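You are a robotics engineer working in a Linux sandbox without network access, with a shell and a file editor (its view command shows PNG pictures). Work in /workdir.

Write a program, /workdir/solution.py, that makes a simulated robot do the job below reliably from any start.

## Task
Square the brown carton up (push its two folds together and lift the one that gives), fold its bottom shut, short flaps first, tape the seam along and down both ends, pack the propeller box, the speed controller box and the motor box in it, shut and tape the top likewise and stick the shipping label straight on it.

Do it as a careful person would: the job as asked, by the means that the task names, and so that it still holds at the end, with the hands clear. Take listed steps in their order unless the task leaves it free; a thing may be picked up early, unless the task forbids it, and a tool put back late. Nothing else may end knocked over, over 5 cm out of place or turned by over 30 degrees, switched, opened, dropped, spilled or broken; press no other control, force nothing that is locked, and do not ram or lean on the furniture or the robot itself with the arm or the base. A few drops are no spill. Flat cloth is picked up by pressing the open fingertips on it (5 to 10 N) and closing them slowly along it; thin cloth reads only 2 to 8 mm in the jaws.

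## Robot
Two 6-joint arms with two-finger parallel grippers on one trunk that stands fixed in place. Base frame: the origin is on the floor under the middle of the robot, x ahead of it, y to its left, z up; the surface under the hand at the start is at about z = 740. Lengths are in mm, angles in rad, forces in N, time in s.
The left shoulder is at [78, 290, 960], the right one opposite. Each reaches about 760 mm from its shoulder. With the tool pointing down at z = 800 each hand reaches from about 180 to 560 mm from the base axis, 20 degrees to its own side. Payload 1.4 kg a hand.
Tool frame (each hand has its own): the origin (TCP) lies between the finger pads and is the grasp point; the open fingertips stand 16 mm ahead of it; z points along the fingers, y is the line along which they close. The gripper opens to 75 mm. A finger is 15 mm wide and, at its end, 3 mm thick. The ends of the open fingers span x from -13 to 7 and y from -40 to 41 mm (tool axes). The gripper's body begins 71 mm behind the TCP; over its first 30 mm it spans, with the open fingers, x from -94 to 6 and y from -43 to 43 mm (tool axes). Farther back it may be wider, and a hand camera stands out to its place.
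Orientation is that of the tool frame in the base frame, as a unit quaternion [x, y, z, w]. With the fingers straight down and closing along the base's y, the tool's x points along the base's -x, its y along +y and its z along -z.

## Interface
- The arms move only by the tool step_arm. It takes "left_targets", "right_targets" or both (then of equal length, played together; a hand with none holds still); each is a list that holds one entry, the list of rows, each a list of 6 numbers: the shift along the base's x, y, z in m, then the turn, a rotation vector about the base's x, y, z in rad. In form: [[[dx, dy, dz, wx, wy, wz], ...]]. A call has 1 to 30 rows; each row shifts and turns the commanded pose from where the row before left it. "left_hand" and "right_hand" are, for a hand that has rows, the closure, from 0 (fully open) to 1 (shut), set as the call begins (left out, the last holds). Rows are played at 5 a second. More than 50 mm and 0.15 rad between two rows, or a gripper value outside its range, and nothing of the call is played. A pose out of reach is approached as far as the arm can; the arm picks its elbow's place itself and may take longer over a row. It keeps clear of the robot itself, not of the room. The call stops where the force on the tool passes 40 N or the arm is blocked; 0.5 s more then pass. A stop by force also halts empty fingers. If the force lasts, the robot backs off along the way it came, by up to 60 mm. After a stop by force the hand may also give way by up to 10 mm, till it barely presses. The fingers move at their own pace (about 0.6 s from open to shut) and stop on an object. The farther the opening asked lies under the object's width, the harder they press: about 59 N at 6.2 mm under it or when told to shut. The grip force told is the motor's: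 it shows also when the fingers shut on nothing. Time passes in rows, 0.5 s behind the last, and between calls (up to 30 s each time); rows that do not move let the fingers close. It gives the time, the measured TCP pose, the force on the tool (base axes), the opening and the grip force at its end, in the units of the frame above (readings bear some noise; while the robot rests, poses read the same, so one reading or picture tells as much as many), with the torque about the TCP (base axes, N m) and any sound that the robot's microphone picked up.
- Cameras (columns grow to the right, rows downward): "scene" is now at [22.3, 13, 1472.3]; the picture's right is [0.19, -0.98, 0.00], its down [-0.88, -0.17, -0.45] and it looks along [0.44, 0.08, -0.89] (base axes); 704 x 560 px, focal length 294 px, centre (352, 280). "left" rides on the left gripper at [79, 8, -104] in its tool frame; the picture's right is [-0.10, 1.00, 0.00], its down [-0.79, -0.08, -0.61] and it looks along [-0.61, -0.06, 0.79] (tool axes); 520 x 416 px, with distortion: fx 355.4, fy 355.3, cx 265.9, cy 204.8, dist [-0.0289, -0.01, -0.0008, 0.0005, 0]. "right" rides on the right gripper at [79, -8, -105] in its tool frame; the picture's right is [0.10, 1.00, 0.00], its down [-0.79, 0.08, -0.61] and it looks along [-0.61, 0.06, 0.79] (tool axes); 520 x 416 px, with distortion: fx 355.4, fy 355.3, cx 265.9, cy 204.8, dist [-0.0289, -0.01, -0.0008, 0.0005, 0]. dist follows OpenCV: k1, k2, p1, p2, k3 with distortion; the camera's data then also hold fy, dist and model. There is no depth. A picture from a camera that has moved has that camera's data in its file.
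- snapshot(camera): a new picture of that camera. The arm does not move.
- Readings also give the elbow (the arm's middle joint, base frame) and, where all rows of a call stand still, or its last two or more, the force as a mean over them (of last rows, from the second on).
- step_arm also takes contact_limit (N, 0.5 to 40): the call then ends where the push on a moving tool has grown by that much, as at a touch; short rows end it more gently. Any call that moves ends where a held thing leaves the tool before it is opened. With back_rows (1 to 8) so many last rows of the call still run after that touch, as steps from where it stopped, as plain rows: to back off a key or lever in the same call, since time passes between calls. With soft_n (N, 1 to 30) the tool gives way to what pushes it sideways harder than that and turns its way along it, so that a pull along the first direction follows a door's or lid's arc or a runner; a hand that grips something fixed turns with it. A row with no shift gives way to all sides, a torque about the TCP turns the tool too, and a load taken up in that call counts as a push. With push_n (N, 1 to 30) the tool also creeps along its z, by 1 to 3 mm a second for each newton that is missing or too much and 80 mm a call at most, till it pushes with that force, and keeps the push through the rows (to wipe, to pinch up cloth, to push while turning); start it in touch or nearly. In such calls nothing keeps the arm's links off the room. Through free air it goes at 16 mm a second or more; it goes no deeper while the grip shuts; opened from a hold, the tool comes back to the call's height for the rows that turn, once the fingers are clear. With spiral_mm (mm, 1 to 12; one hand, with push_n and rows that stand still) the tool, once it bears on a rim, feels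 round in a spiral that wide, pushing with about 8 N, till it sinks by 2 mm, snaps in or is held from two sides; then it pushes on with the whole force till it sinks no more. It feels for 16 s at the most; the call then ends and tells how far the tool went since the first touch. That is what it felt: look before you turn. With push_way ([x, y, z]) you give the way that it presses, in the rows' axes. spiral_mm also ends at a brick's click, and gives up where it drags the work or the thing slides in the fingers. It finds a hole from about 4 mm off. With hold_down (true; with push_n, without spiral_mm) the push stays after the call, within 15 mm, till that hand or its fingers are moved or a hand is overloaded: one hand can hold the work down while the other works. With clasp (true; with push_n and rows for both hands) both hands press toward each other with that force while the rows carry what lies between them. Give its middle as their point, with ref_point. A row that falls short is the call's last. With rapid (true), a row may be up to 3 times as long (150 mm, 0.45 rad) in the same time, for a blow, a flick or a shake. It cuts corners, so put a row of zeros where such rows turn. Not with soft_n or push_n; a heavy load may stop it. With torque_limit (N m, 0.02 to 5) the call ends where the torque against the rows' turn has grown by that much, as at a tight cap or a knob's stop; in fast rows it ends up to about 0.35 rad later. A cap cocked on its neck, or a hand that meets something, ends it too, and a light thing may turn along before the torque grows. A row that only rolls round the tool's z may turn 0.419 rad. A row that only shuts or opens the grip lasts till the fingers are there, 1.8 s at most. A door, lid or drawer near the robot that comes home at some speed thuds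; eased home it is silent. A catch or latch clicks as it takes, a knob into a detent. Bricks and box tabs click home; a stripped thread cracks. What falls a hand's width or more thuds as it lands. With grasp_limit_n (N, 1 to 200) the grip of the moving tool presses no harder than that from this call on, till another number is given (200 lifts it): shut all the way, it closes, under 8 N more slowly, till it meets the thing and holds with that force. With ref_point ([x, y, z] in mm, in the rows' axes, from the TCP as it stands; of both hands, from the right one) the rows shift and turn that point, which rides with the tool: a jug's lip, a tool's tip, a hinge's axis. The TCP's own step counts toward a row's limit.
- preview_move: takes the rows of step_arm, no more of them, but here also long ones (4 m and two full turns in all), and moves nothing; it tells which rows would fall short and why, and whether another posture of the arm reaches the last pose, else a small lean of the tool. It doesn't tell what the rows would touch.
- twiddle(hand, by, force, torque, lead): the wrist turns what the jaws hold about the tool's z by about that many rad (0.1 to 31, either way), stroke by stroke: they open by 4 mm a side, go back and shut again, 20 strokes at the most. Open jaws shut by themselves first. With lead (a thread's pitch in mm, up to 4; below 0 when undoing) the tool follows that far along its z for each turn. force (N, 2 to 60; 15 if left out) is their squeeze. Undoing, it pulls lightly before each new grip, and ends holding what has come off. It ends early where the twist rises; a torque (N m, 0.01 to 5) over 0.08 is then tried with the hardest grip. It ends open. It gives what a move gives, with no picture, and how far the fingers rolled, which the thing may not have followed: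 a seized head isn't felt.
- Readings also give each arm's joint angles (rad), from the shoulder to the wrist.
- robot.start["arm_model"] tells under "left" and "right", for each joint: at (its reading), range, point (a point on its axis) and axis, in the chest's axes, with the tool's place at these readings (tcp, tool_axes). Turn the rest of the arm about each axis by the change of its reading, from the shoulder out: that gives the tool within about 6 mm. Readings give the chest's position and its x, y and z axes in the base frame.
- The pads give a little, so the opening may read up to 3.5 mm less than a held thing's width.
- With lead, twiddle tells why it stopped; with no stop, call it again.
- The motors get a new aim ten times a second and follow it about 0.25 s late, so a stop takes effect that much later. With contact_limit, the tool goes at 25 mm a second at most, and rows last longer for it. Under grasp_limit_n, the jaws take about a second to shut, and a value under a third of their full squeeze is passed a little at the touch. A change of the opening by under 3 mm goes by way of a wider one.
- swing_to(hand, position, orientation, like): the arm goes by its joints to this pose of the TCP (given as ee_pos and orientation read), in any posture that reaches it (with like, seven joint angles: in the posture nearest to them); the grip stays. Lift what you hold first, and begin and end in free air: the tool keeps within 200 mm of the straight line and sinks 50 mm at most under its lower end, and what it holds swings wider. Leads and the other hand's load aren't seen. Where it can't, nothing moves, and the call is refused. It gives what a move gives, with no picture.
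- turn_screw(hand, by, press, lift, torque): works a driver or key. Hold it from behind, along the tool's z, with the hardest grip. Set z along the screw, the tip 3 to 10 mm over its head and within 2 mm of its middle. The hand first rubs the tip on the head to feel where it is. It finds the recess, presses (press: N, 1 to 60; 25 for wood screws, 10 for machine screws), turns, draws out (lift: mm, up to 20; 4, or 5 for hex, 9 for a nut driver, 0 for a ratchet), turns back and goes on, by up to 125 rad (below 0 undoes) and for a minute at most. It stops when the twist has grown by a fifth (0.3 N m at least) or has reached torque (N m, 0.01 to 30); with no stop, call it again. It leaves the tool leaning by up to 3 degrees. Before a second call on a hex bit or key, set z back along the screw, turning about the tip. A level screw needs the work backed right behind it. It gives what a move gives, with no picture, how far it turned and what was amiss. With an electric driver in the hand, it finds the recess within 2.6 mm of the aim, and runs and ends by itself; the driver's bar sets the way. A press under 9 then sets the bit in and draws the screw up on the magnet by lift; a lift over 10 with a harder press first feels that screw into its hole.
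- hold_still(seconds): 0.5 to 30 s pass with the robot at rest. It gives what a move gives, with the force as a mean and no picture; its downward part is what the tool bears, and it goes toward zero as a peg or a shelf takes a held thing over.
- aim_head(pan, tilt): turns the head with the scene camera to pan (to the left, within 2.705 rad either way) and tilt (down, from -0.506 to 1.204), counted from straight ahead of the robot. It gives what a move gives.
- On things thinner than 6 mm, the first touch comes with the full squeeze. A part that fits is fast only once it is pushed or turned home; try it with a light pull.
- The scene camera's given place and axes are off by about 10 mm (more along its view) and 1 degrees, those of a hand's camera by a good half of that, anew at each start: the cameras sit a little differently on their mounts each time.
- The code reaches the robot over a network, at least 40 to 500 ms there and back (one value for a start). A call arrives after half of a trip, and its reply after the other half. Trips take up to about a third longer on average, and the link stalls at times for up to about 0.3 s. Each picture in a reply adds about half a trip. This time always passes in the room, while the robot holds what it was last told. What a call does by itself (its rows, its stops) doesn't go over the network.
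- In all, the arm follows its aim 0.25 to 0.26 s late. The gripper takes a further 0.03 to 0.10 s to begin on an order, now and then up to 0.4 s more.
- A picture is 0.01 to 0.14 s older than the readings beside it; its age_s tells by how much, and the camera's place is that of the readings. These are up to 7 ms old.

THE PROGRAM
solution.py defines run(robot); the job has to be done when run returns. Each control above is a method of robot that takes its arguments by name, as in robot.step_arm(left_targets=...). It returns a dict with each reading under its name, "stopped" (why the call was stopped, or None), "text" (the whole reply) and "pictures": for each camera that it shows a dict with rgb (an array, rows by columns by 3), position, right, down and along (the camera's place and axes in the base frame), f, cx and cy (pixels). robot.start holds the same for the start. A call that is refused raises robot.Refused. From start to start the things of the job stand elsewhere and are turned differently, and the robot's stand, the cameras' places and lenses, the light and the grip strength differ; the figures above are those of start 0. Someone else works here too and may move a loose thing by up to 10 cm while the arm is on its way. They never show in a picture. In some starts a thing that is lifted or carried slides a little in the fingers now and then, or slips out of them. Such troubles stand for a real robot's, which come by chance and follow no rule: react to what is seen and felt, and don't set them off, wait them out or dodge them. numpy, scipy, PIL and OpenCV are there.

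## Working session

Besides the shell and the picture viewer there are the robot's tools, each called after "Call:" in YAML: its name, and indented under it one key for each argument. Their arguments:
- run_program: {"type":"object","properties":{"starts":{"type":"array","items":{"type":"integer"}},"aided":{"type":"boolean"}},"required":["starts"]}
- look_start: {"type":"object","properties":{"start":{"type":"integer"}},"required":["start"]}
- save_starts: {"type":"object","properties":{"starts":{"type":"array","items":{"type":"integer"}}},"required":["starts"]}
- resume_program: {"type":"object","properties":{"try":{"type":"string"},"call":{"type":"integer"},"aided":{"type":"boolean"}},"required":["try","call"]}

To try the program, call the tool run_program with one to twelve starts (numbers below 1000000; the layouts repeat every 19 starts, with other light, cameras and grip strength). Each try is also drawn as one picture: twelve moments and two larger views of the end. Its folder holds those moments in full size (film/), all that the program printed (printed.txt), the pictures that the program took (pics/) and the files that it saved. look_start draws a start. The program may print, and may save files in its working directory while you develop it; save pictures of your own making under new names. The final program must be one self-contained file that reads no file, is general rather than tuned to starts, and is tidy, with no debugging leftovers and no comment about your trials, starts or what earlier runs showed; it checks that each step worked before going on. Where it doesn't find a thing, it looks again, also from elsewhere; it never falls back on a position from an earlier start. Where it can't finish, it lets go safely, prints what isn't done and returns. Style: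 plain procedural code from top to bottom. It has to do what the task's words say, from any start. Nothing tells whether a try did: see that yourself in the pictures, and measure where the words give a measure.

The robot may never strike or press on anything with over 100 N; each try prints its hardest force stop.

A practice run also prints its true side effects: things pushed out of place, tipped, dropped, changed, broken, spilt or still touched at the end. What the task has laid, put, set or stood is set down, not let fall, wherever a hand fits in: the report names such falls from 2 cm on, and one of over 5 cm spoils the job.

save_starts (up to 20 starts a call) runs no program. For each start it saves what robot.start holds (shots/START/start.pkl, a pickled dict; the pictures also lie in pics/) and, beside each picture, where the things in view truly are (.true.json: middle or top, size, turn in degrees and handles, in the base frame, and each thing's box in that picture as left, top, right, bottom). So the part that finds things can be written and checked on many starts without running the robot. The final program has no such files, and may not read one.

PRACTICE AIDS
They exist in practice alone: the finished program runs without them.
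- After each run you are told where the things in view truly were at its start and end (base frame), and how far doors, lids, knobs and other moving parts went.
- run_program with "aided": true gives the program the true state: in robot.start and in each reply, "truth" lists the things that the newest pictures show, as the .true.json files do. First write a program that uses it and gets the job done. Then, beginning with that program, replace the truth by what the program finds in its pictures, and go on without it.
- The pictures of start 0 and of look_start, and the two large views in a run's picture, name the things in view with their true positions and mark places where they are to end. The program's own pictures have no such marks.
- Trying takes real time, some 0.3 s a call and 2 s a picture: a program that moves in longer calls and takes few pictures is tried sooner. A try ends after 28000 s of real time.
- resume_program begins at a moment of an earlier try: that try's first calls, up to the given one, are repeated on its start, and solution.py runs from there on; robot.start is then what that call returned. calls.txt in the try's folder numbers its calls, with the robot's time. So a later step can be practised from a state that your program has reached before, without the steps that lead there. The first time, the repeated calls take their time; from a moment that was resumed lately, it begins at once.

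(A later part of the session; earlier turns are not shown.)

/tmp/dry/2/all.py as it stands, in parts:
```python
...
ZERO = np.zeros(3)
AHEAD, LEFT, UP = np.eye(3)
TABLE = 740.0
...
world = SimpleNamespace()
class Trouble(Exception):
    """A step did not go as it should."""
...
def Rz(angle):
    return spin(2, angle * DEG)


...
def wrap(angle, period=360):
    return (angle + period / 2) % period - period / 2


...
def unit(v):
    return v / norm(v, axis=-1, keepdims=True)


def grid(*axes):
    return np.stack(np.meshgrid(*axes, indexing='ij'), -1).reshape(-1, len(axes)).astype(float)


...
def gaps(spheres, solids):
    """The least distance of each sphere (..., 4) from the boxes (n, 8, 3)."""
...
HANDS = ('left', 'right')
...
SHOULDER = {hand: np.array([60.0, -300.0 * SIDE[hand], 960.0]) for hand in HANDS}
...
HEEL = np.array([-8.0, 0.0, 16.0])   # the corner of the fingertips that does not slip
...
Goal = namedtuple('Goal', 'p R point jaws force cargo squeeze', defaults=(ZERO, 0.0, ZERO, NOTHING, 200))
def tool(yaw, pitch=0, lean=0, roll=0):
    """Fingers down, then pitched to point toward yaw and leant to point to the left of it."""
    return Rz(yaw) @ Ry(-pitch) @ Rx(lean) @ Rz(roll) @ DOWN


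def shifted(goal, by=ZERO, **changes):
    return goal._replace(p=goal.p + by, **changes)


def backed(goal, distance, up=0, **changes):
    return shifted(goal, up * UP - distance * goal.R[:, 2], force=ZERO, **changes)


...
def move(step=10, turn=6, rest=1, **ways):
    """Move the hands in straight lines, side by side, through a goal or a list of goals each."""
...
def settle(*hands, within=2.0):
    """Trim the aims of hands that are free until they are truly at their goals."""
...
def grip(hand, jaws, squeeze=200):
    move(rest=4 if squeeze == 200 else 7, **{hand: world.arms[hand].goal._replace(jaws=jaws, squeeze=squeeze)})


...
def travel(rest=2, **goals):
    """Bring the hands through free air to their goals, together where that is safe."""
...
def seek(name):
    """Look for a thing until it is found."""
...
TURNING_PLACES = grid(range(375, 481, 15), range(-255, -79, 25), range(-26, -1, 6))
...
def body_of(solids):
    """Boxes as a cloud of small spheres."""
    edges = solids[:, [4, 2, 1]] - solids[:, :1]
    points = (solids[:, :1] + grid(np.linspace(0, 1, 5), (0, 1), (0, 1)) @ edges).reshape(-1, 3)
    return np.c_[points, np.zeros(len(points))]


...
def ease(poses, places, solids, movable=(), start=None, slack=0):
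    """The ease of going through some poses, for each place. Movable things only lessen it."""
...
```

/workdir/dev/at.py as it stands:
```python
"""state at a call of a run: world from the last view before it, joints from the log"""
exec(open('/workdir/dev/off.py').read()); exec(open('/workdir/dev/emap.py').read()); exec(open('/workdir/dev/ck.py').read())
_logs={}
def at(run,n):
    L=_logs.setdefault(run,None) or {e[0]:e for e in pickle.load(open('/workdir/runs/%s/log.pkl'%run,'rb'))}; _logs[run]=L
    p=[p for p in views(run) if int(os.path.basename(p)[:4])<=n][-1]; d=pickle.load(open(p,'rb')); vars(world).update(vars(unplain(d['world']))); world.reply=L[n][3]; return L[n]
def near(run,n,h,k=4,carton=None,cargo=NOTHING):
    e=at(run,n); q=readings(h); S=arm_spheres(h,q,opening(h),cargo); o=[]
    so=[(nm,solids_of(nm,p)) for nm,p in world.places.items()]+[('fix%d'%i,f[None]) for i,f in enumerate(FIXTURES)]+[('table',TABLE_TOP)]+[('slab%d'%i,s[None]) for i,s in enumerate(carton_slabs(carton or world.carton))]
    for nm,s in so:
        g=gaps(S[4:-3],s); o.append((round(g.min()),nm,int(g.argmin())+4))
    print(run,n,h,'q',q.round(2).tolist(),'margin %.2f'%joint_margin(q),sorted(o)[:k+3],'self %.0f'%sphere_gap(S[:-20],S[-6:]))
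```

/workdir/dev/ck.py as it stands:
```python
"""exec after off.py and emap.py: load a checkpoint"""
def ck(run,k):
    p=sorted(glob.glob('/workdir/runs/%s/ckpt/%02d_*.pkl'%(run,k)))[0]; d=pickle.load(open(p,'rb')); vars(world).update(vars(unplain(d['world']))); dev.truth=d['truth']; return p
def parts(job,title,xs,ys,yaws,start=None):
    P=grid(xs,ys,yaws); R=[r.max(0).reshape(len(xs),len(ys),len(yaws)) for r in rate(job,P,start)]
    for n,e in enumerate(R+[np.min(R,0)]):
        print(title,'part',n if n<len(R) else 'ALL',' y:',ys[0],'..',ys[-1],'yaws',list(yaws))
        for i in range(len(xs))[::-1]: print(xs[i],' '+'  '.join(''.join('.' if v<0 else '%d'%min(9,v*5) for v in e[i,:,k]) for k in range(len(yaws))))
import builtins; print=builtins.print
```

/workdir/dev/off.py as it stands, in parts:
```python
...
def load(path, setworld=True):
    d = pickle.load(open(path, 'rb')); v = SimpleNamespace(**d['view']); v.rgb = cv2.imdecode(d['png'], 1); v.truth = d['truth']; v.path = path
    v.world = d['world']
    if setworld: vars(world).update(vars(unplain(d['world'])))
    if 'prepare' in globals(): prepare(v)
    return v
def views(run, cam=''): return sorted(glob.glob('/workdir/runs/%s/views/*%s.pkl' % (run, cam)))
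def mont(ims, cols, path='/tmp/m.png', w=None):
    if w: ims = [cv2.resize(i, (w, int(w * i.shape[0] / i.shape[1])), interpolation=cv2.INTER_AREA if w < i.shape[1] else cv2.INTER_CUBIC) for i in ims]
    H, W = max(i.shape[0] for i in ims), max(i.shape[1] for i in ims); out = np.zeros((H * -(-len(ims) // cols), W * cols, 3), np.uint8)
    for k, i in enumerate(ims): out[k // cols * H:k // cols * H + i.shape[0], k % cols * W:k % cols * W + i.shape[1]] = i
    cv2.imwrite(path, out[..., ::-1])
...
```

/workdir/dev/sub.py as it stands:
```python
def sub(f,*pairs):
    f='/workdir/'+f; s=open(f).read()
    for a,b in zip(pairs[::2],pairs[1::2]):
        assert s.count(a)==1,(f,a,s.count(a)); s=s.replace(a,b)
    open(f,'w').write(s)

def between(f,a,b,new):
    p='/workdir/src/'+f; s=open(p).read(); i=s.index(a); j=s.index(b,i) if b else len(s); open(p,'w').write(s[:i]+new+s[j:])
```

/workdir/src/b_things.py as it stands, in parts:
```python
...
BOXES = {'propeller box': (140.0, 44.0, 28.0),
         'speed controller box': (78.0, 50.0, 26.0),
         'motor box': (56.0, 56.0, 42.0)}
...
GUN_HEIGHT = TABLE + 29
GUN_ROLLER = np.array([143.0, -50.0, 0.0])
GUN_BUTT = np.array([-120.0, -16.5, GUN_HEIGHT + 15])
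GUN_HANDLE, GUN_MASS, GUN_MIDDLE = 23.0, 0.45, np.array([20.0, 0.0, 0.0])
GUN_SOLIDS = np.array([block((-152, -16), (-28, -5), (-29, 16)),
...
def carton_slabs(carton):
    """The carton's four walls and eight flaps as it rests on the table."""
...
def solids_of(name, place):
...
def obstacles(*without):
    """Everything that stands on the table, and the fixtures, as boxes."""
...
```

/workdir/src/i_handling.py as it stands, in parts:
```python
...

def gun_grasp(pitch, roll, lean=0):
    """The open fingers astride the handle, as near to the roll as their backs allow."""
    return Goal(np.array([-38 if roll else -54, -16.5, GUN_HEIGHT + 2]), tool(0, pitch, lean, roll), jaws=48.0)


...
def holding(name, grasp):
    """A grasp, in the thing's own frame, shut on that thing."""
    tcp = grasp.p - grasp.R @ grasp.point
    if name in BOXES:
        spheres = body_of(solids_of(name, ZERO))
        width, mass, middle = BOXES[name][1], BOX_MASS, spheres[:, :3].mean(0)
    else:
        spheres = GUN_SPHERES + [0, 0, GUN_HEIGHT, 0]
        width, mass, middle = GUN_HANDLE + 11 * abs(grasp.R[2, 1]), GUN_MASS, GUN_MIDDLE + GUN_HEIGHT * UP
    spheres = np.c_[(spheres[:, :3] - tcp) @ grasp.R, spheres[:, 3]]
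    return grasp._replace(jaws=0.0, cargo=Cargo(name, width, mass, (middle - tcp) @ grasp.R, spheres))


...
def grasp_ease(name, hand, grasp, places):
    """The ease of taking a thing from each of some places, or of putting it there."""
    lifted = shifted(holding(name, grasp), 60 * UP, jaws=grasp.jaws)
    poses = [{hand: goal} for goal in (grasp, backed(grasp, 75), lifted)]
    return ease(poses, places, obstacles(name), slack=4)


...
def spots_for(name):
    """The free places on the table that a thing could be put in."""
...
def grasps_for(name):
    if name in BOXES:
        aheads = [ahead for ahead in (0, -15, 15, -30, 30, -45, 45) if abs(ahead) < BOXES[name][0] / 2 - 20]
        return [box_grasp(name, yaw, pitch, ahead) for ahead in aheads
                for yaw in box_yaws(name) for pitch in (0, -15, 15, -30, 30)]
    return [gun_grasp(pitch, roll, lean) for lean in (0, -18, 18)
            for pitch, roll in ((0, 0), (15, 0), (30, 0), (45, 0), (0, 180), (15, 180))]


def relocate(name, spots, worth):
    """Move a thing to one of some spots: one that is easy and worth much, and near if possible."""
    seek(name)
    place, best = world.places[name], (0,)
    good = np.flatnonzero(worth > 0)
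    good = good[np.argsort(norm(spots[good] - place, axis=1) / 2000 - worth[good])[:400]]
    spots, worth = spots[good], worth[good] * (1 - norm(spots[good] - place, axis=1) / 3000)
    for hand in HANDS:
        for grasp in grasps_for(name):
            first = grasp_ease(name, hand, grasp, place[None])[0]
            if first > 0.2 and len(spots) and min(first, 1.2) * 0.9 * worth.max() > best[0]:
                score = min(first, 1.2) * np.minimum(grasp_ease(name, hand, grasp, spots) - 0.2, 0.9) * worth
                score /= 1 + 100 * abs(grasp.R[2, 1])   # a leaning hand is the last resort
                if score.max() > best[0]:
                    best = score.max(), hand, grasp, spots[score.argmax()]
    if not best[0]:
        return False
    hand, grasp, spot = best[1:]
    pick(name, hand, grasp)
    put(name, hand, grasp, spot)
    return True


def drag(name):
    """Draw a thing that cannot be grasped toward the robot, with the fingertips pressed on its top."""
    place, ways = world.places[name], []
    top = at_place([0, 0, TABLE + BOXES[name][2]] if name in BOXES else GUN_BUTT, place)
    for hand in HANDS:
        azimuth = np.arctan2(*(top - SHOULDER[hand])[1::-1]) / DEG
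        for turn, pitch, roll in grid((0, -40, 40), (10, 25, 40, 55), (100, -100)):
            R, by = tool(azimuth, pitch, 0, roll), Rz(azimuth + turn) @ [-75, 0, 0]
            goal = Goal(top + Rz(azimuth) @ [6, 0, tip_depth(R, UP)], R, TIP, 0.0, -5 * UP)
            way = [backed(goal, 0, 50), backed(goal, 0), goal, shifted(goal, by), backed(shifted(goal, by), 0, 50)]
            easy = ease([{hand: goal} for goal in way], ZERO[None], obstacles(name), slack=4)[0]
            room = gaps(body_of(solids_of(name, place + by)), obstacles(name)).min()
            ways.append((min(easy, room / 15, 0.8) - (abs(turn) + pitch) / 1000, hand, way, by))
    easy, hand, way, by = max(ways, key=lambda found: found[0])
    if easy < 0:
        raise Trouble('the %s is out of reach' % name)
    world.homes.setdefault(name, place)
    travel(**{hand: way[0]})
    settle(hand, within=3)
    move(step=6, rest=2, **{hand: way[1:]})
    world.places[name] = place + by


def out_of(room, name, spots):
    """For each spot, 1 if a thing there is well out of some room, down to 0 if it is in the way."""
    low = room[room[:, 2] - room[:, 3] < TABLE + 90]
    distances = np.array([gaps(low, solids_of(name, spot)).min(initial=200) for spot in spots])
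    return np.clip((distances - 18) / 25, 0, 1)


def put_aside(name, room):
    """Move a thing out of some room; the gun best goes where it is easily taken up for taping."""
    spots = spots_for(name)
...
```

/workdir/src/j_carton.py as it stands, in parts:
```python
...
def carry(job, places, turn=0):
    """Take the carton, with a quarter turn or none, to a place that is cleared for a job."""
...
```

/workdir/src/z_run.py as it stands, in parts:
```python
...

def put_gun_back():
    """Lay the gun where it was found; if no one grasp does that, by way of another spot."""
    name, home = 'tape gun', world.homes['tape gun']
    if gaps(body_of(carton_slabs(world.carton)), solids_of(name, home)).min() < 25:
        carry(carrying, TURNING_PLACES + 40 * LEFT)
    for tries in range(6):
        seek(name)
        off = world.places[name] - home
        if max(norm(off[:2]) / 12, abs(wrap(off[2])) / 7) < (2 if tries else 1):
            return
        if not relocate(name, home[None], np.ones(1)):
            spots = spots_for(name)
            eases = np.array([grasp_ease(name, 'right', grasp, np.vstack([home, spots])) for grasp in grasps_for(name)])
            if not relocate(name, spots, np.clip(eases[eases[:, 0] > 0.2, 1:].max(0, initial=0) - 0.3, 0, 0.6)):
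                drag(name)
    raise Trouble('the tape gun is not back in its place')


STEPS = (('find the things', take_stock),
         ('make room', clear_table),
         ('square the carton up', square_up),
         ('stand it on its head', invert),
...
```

```bash
cd /workdir; grep -v "park\|withdraw\|ease max\|HEARD" runs/054_start48/out.txt | awk '/left the tool/{on=1} on' | grep "FIND\|PRINT\|>>\|<<\|drag\|!!" | cut -c1-160 | sed 's/  */ /g' | head -60
```

```text
 !! stopped in row 19 (right hand): the held thing left the tool; the commanded pose is now the measured one
PRINT tape the bottom: stopped in row 19 (right hand): the held thing left the tool; the commanded pose is now the measured one
 279 FIND scene tape gun [ 603. -540.5 97.2] q 0.55 err [11. -0.5 1.2]
 279 >> put_aside tape gun
 279 >> relocate tape gun
 280 FIND scene tape gun [ 602.3 -540.5 97.8] q 0.55 err [10.3 -0.5 1.8]
 << relocate False
 << put_aside False
 280 >> drag tape gun
 281 752 drag r [ 640. -660. 837.] e [-4.6 -0.3 -7.2] [ 0.3 0.8 -0.4] F [-0.5 0.7 0.9] w0
 284 762 drag r [ 576. -621. 837.] e [ 4. -1.5 4.7] [-0.2 -1. -0.6] F [ 0. -0.3 -0.6] w0
 286 FIND scene tape gun [ 600.6 -539.7 97. ] q 0.56 err [11.6 -0.7 1. ]
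 286 >> put_aside tape gun
 286 >> relocate tape gun
 287 FIND scene tape gun [ 600.6 -539.7 97. ] q 0.56 err [11.6 -0.7 1. ]
 << relocate False
 << put_aside False
 287 >> drag tape gun
 288 774 drag r [ 637. -660. 837.] e [-2.5 0.8 -7.9] [ 0.2 0.9 -0.2] F [-0.2 0.1 0.7] w0
 293 788 drag r [ 573. -620. 837.] e [ 1.6 -2.5 8.2] [-0.2 -0.9 -0.8] F [ 1.3 -0.8 -1.6] w0
 295 FIND scene tape gun [ 597.4 -537.5 96.2] q 0.55 err [10.4 -0.5 1.2]
 295 >> put_aside tape gun
 295 >> relocate tape gun
 296 FIND scene tape gun [ 597.4 -539.5 96.2] q 0.55 err [10.4 -2.5 1.2]
 << relocate False
 << put_aside False
 296 >> drag tape gun
 297 800 drag r [ 632. -660. 837.] e [-2.6 0.7 -8. ] [ 0.1 0.9 -0.1] F [-0.5 0.4 0.9] w0
 302 813 drag r [ 569. -620. 837.] e [-2.4 1.4 -2.6] [ 0.4 0.3 -0.6] F [ 0.5 -0.5 -0.4] w0
 304 FIND scene tape gun [ 595.5 -536.8 95.8] q 0.56 err [10.5 -0.8 1.8]
 304 >> put_aside tape gun
 304 >> relocate tape gun
 305 FIND scene tape gun [ 595.5 -536.3 95.5] q 0.57 err [10.5 -0.3 1.5]
 << relocate False
 << put_aside False
 305 >> drag tape gun
 306 826 drag r [ 628. -657. 837.] e [-4. 0.8 -7.4] [ 0.2 1. -0. ] F [-0.3 0.4 0.8] w0
 312 841 drag r [ 565. -617. 837.] e [ 0.9 -4. 5.1] [ 0.1 -0.3 -0.9] F [ 1.2 -0.3 -0.6] w0
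 314 FIND scene tape gun [ 593.2 -533.9 94.6] q 0.55 err [11.2 -0.9 1.6]
 314 >> put_aside tape gun
 314 >> relocate tape gun
 315 FIND scene tape gun [ 593. -533.4 94.4] q 0.54 err [11. -0.4 1.4]
 << relocate False
 << put_aside False
 315 >> drag tape gun
 316 853 drag r [ 624. -655. 837.] e [-1.7 -0.9 -6. ] [ 0.3 0.9 -0.4] F [0.2 0.1 0.7] w0
 322 868 drag r [ 560. -615. 837.] e [-0.2 -0.3 2. ] [ 0.2 -0.4 -0.9] F [ 0.7 -0.6 -0.9] w0
 324 FIND scene tape gun [ 590. -531.1 93.6] q 0.57 err [11. -1.1 1.6]
 324 >> put_aside tape gun
 324 >> relocate tape gun
 325 FIND scene tape gun [ 590.5 -530.6 93.8] q 0.57 err [11.5 -0.6 1.8]
 << relocate False
 << put_aside False
 325 >> drag tape gun
 326 880 drag r [ 620. -652. 837.] e [-3.4 -0.2 -6.1] [ 0.5 1. -0.4] F [0.3 0. 0.6] w0
 329 890 drag r [ 556. -613. 837.] e [1.9 0. 1.2] [ 0.2 -0.7 -0.6] F [-0.1 -0.2 -0.2] w0
PRINT tape the bottom: the tape gun cannot be taken up
 338 FIND scene tape gun [ 587.5 -529.2 92.2] q 0.58 err [10.5 -1.2 1.2]
 338 >> put_aside tape gun
 338 >> relocate tape gun
```

View /workdir/runs/054_start48/film.png

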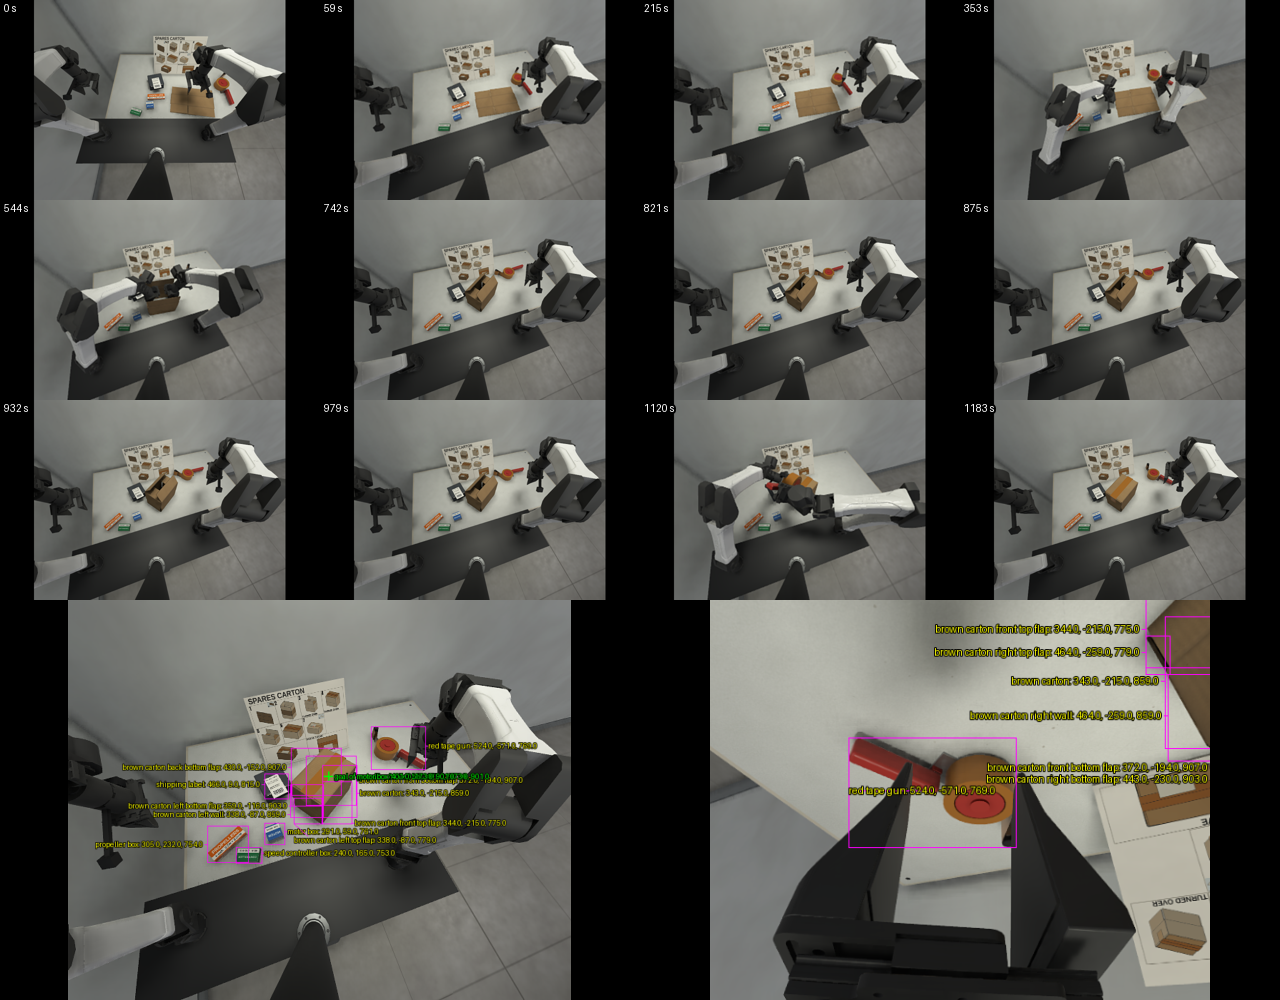

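```bash
cd /workdir; grep -v "park\|withdraw\|ease max\|HEARD" runs/054_start48/out.txt | awk '/>> pick/{n++} n>=2' | head -42 | cut -c1-160 | sed 's/  */ /g'; grep "PRINT\|!!" runs/054_start48/out.txt | cut -c1-200; cat > /tmp/t.py <<'EOF'
exec(open('/workdir/dev/at.py').read())
vs=[load(p) for p in views('054_start48','right')]
mont([v.rgb for v in vs[:3]],3)
EOF
python3 /tmp/t.py
```

```text
 362 >> pick tape gun right
 363 987 come_over r [ 575. -577. 842.] e [2.8 1.1 0.5] [0.3 0. 0.1] F [ 0.5 -0.6 -0.2] w48
 364 FIND right tape gun [ 581.6 -523.5 89.9] q 0.87 err [10.6 -1.5 0.9]
 365 990 pick r [ 598. -577. 771.] e [-0.3 -2. 4.1] [-0.1 -0.1 -0.2] F [ 0.8 -0. -1. ] w48
 366 992 settle r [ 598. -577. 771.] e [-1. -2.5 4.2] [-0.3 -0.1 -0.5] F [ 0.7 0.1 -1.1] w48
 367 993 settle r [ 598. -577. 771.] e [-1.7 -2. 2.8] [-0.1 0.1 -0.5] F [ 0.7 0. -0.8] w48
 368 995 settle r [ 598. -577. 771.] e [-0.2 -2.5 2.6] [-0.2 0.1 -0.1] F [ 0.8 -0.1 -0.8] w48
 369 996 settle r [ 598. -577. 771.] e [-0.5 -1.7 2.9] [-0.3 0.1 0.1] F [ 0.6 -0.1 -0.8] w48
 370 998 pick r [ 598. -577. 771.] e [-1.8 -1.7 11.5] [-1.3 0.6 0. ] F [ 1.9 -1.2 -3.7] w23
 371 1000 pick r [ 598. -577. 831.] e [ 8.6 9.4 -10.9] [ 0.3 -0.4 1.8] F [-2.6 -0.9 2.9] w22
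 371 >> put tape gun right [ 525. -570. 30.]
 372 1005 put r [ 486. -611. 831.] e [-0.8 2.3 -1.5] [-0. 0.5 -0.1] F [ 0. -0.7 -0.6] w22
 373 1007 let_go r [ 486. -611. 779.] e [-2.1 2.5 6.4] [ 0.2 0.7 -0.1] F [ 1.1 -1.5 -2.6] w22
 374 1009 settle r [ 486. -611. 779.] e [-3.1 1.2 4. ] [ 1.1 0.1 -0.3] F [ 1. -0.2 -0.3] w22
 375 1010 settle r [ 486. -611. 779.] e [-2. 1.7 4.7] [ 0.9 0. -0.2] F [ 0.9 -0.4 -0.7] w22
 376 1012 settle r [ 486. -611. 779.] e [-2. 2.3 3.7] [ 1. 0.1 -0.2] F [ 0.9 -0.5 -0.6] w22
 377 1013 settle r [ 486. -611. 779.] e [-1.1 2.6 3.9] [ 0.5 0.2 -0. ] F [ 0.6 -0.9 -1.3] w22
 378 1014 let_go r [ 486. -611. 771.] e [-0.9 1.7 11.6] [0.2 0.1 0. ] F [ 1.2 -1.5 -4.4] w22
 379 1016 let_go r [ 486. -611. 771.] e [-0.5 1.3 12.2] [0. 0. 0.] F [ 1.2 -1.4 -3.5] w22
 !! stopped in row 1 (right hand): the force on the tool passed its limit at 40 N (the readings are from after the stop); the commanded pose is now the mea
 380 1017 let_go r [ 486. -611. 771.] e [ 1.1 -4.1 1.7] [-1.7 -0.1 -0.4] F [-0.4 -0.2 2.3] w48
PRINT tape the bottom: stopped in row 1 (right hand): the force on the tool passed its limit at 40 N (the readings are from after the stop); the commanded pose 
 388 SEEN T1 [ 409.4 -171.6 37.2] wall 89 flaps [42 86 40 86 2 0 0 2] q 0.4770066178983216
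 TRUE T1 [ 402.4 -171.8 36.5] wall 89 flaps [40 86 40 86 0 0 0 0] known 11111101 res 0.9 err [7. 0.2 0.7]
 389 FIND scene tape gun [ 536.5 -575.8 31.2] q 0.65 err [9.5 0.2 0.2]
 389 >> arrange taping
 << arrange [None]
 390 FIND scene tape gun [ 536.6 -575.7 31.2] q 0.65 err [9.6 0.3 0.2]
 390 >> pick tape gun right
 391 1039 come_over r [ 496. -620. 843.] e [-0.3 1. -2.1] [ 0.5 0.3 -0. ] F [ 0.3 -0.4 0.1] w48
 392 FIND right tape gun [ 538.1 -577.5 31.6] q 0.88 err [11.1 -1.5 0.6]
 393 1042 pick r [ 513. -610. 771.] e [-2.1 1.8 -3.7] [ 0.5 0.1 -0. ] F [-0.1 0.3 0.3] w48
 394 1044 settle r [ 513. -610. 771.] e [-1.5 -0.9 -1.9] [-0.1 0.3 -0.1] F [0.2 0.2 0.3] w48
 395 1045 settle r [ 513. -610. 771.] e [-0.5 -0.9 1.8] [ 0.1 0.1 -0.1] F [ 0.6 -0.1 -0.6] w48
 396 1047 settle r [ 513. -610. 771.] e [ 0.5 -0.9 -0.3] [-0.2 -0.2 -0.1] F [-0.3 0.3 0.2] w48
 397 1049 pick r [ 513. -610. 771.] e [ 0.1 -0.6 -0.8] [-0.1 -0.1 -0.2] F [-0.3 0.3 0.2] w22
 398 1051 pick r [ 513. -610. 831.] e [ 0.6 -0.9 3.8] [-0.4 -0.3 -0.1] F [-0.2 0.1 -0.4] w22
 398 >> hold_flaps_down
 400 1061 approach r [ 497. -287. 939.] e [-4. 1. -1.] [ 0.5 0.7 -0.1] F [ 0.7 0.6 -0.4] w22
 400 1061 approach l [ 370. -120. 1005.] e [-1.2 -1.2 -4.9] [0.4 0.2 0. ] F [-0.1 1. 1.3] w74
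 402 1064 work l [ 370. -120. 958.] e [-0.8 1.2 -5.9] [0.8 0. 0.3] F [-0.3 0.9 1.4] w74
 403 1066 work l [ 370. -120. 952.] e [ -3.6 3.8 -11.9] [1.8 0.5 0.3] F [-0.2 1.4 -5.4] w69
      !! stopped in row 19 (right hand): the held thing left the tool; the commanded pose is now the measured one
PRINT tape the bottom: stopped in row 19 (right hand): the held thing left the tool; the commanded pose is now the measured one
PRINT tape the bottom: the tape gun cannot be taken up
      !! stopped in row 1 (right hand): the force on the tool passed its limit at 40 N (the readings are from after the stop); the commanded pose is now the measured one
PRINT tape the bottom: stopped in row 1 (right hand): the force on the tool passed its limit at 40 N (the readings are from after the stop); the commanded pose is now the measured one
```

View /tmp/m.png

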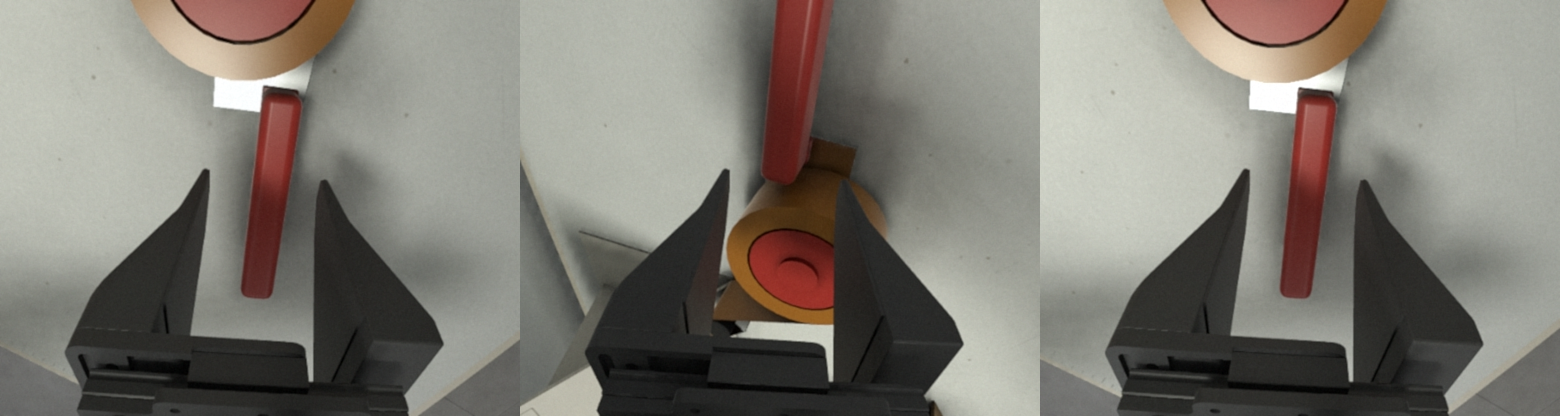

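```bash
cd /workdir; cat > /tmp/e.py <<'EOF'
exec(open('/workdir/dev/sub.py').read())
between('i_handling.py','def drag(name):','def out_of(room','''def drag(name):
    """Slide a thing that cannot be lifted toward the robot: a box by its top, the gun by its handle."""
    place, ways = world.places[name], []
    if name in BOXES:
        grips = [Goal((TABLE + BOXES[name][2]) * UP, tool(yaw, pitch, 0, 180), HEEL, 0.0, -4 * UP)
                 for yaw in range(0, 360, 30) for pitch in (15, 30)]
    else:
        grips = [gun_grasp(pitch, roll, lean)._replace(squeeze=9) for lean in (-20, 20, -35, 35)
                 for pitch, roll in GUN_GRASPS]
    for hand in HANDS:
        for goal in (placed(goal, place) for goal in grips):
            for turn in (0, -40, 40):
                by = 75 * Rz(turn) @ unit((SHOULDER[hand] - goal.p) * [1, 1, 0])
                way = [backed(goal, 60), goal, shifted(goal, by), backed(shifted(goal, by), 60)]
                easy = ease([{hand: goal} for goal in way], ZERO[None], obstacles(name), slack=4)[0]
                room = gaps(body_of(solids_of(name, place + by)), obstacles(name)).min()
                ways.append((min(easy, room / 15, 0.8) - abs(turn) / 1000, hand, way, by))
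    easy, hand, way, by = max(ways, key=lambda found: found[0])
    if easy <= 0:
        raise Trouble('the %s is out of reach' % name)
    world.homes.setdefault(name, place)
    travel(**{hand: way[0]})
    move(rest=2, **{hand: backed(way[1], 0)})
    settle(hand, within=3)
    grip(hand, 0.0, way[1].squeeze)
    move(step=6, rest=2, **{hand: [goal._replace(jaws=0.0) for goal in way[1:3]]})
    world.places[name] = place + by
    move(rest=7, **{hand: backed(way[2], 0)})
    move(**{hand: way[3]})


''')
sub('src/i_handling.py',"""    return [gun_grasp(pitch, roll, lean) for lean in (0, -18, 18)
            for pitch, roll in ((0, 0), (15, 0), (30, 0), (45, 0), (0, 180), (15, 180))]
""","""    return [gun_grasp(pitch, roll) for pitch, roll in GUN_GRASPS]
""","                score /= 1 + 100 * abs(grasp.R[2, 1])   # a leaning hand is the last resort\n","",
"GUN_HANDLE + 11 * abs(grasp.R[2, 1]), GUN_MASS","GUN_HANDLE, GUN_MASS",
"def gun_grasp(pitch","GUN_GRASPS = ((0, 0), (15, 0), (30, 0), (45, 0), (0, 180), (15, 180))   # pitch and roll\n\n\ndef gun_grasp(pitch")
sub('src/b_things.py',"GUN_BUTT = np.array([-120.0, -16.5, GUN_HEIGHT + 15])\n","")
between('z_run.py','def put_gun_back():','STEPS = ((','''def put_gun_back():
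    """Lay the gun where it was found; if no one grasp does that, by way of another spot."""
    name, home = 'tape gun', world.homes['tape gun']
    if gaps(body_of(carton_slabs(world.carton)), solids_of(name, home)).min() < 25:
        carry(carrying, TURNING_PLACES + 40 * LEFT)
    slack = grid((0, -16, 16), (0, -16, 16), (0, -12, 12))
    for tries in range(6):
        seek(name)
        off = world.places[name] - home
        if max(norm(off[:2]) / 12, abs(wrap(off[2])) / 7) < (3 if tries else 1):
            return
        if not relocate(name, home + slack, 0.3 ** (slack != 0).sum(1)):
            spots = spots_for(name)
            eases = [grasp_ease(name, 'right', grasp, spots) for grasp in grasps_for(name)
                     if grasp_ease(name, 'right', grasp, home + slack).max() > 0.2]
            if not eases or not relocate(name, spots, np.clip(np.max(eases, 0) - 0.3, 0, 0.6)):
                drag(name)
    raise Trouble('the tape gun is not back in its place')


''')
EOF
python3 /tmp/e.py; ls dev; sed -n 1,60p dev/dry3.py
```

```text
at.py
b.sh
build.sh
cal042.pkl
cal1.py
cal2.py
cal3.py
ck.py
crop.py
dall.sh
devcal.py
dry.py
dry2.py
dry3.py
e1.py
e10.py
e11.py
e12.py
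e13.py
e14.py
e15.py
e16.py
e17.py
e18.py
e19.py
e2.py
e20.py
e21.py
e22.py
e23.py
e24.py
e25.py
e3.py
e4.py
e5.py
e6.py
e7.py
e8.py
e9.py
edge.py
emap.py
evfind.py
f.sh
fq.py
kin.py
last.sh
layouts.pkl
layouts.py
lib0.py
lib1.py
lib2.py
maps.py
mk.sh
mont.py
off.py
overlay.py
p1.py
s2.sh
s3.sh
shape.py
sph.py
sq.sh
sub.py
sum.sh
top.py
viz.py
x1.py
x2.py
x3.py
zoom.py
"""dry3.py layout [seed]: whole job with ideal arms and eyes; log /tmp/dry/N/out.txt, map /tmp/dry/N/map.png"""
import sys,pickle,os,glob,time,numpy as np
s0=int(sys.argv[1]); seed=int(sys.argv[2]) if len(sys.argv)>2 else 0; D='/tmp/dry/%d'%s0; os.makedirs(D,exist_ok=True); os.chdir(D); STOP=99
exec(compile(''.join(open(f).read() for f in sorted(glob.glob('/workdir/src/*.py'))+['/workdir/dev/overlay.py','/workdir/dev/x2.py','/workdir/dev/top.py']),'all','exec'))
open('all.py','w').write(''.join(open(f).read() for f in sorted(glob.glob('/workdir/src/*.py'))+['/workdir/dev/overlay.py','/workdir/dev/x2.py']))
dev.dry=True; st=pickle.load(open('/workdir/shots/%d/start.pkl'%s0,'rb')); rng=np.random.default_rng(seed); maps=[]
class Robot:
    class Refused(Exception): pass
    def __init__(s): s.start=st; s.r=dict(st)
    def step_arm(s,**k):
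        s.r['time']+=.2*max(len(k.get(h+'_targets',[[]])[0]) for h in HANDS)+1; dev.n+=1
        return dict(s.r,heard='rip, rip, rip, snap')
    def __getattr__(s,n): return lambda **k: dict(s.r)
start(Robot()); dev.width={}; dev.bad=[]
def readings(h): return world.arms[h].wanted
def opening(h): g=world.arms[h].goal; return max(g.jaws,g.cargo.width-1.5,dev.width.get(h,0))
_pick=pick
def pick(name,hand,grasp):
    dev.last=name; dev.width[hand]=holding(name,grasp).cargo.width-1.5; _pick(name,hand,grasp); dev.width={}
def take(camera): dev.views+=1; return SimpleNamespace(camera=camera)
def find(view,name,near=None,least=0): return near
def find_carton(view,beliefs):
    world.quality=0; c=beliefs[0]; maps.append(topmap(world.places,c,title=str(dev.n),k=.28))
    return c._replace(place=c.place+rng.normal(0,1,3)*[4,4,1.5]*(seed>0))
def make_sure_of_carton(): pass
def check_tape(v): pass
def lies_in_carton(*a): return True
def white_share(*a): return 0
def label_on_carton(*a): return ZERO
_p2=play
def play(paths,goals,rest):
    n=max(len(p) for p in paths.values()); S={h:arm_spheres(h,paths[h][np.minimum(np.arange(n),len(paths[h])-1),:6],max(goals[h].jaws,goals[h].cargo.width),goals[h].cargo) if h in paths else spheres_now(h)[None] for h in HANDS}
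    _p2(paths,goals,rest); out=[]
    for h in paths:
        for name,so in [(n,solids_of(n,p)) for n,p in world.places.items()]+[('fix',FIXTURES)]:
            g=gaps(S[h][:,:-2],so).min()
            if g<6 and name!=getattr(dev,'last',0): out.append('%s-%s %.0f'%(h[0],name,g))
        for name,so in (('carton',carton_slabs(world.carton)),('table',TABLE_TOP)):
            g=gaps(S[h][:,4:-2],so).min()
            if g<0: log('         near',h[0],name,'%.0f'%g,np.unravel_index(gaps(S[h][:,4:-2],so).argmin(),S[h][:,4:-2].shape[:2])[1]+4)
    g=sphere_gap(S['left'],S['right']).min()
    if g<10: out.append('arms %.0f'%g)
    if out: log('         HIT',*out); dev.bad+=out
pl,cp=pickle.load(open('/workdir/dev/layouts.pkl','rb'))[s0]; world.places=dict(pl); world.carton=Carton(cp,FLAT,2.0,np.zeros(8)); world.right=min(pl['tape gun'][1]-290,-750)
world.front=max(obstacles('leaflet')[len(FIXTURES):].reshape(-1,3)[:,0].min(),190)
if seed:
    for h in HANDS: world.arms[h].errors=rng.normal(0,1,24)*ARM_ERRORS
t=time.time(); res='OK'; maps.append(topmap(world.places,world.carton,title='start',k=.28))
for k,(name,step) in list(enumerate(STEPS))[1:]:
    log('STEP',k,name)
    try: step()
    except Exception as e: log(traceback.format_exc()); res='FAIL %s: %r'%(name,e); pickle.dump(plain(world),open('world.pkl','wb')); break
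_out.flush(); T=open('out.txt').read()
sys.stdout.write('%d %s cpu %.0f sim %.0f calls %d views %d carries %d picks %d %s\n'%(s0,res,time.time()-t,world.reply['time'],dev.n,dev.views,T.count('>> carry'),T.count('>> pick'),sorted(set(dev.bad))[:6]))
maps.append(topmap(world.places,world.carton,[spheres_now(h) for h in HANDS],title='end',k=.28)); maps+=[maps[0]*0]*(-len(maps)%5)
cv2.imwrite('map.png',np.vstack([np.hstack(maps[i:i+5]) for i in range(0,len(maps),5)])[...,::-1])
```

```bash
cd /workdir; ls; wc -l src/*.py dev/overlay.py dev/x2.py; cat dev/build.sh dev/b.sh dev/dall.sh
```

```text
__pycache__
dev
pics
runs
shots
solution.py
src
start0
   132 src/a_geometry.py
   107 src/b_things.py
   176 src/c_arms.py
   247 src/d_motion.py
   280 src/e_vision.py
   124 src/f_finding.py
    95 src/g_looking.py
   103 src/h_planning.py
   238 src/i_handling.py
   404 src/j_carton.py
   407 src/k_taping.py
   102 src/z_run.py
    76 dev/overlay.py
    76 dev/x2.py
  2567 total
#!/bin/bash
# build.sh            -> final solution.py ;  build.sh x.py -> dev solution with overlay and x.py
cd /workdir; if [ -z "$1" ]; then cat src/*.py > solution.py; else cat src/*.py dev/overlay.py "$@" > solution.py; fi; python3 -m py_compile solution.py; date
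#!/bin/bash
# b.sh STOP [extra.py] : dev build that stops before step STOP
echo "STOP = ${1:-99}" > /tmp/stop.py; /workdir/dev/build.sh /tmp/stop.py dev/x2.py $2
#!/bin/bash
# dall.sh seed layouts...
export OMP_NUM_THREADS=1 OPENBLAS_NUM_THREADS=1; seed=$1; shift; printf '%s\n' "$@" | xargs -P2 -I{} python3 /workdir/dev/dry3.py {} $seed 2>&1 | cut -c1-230
```

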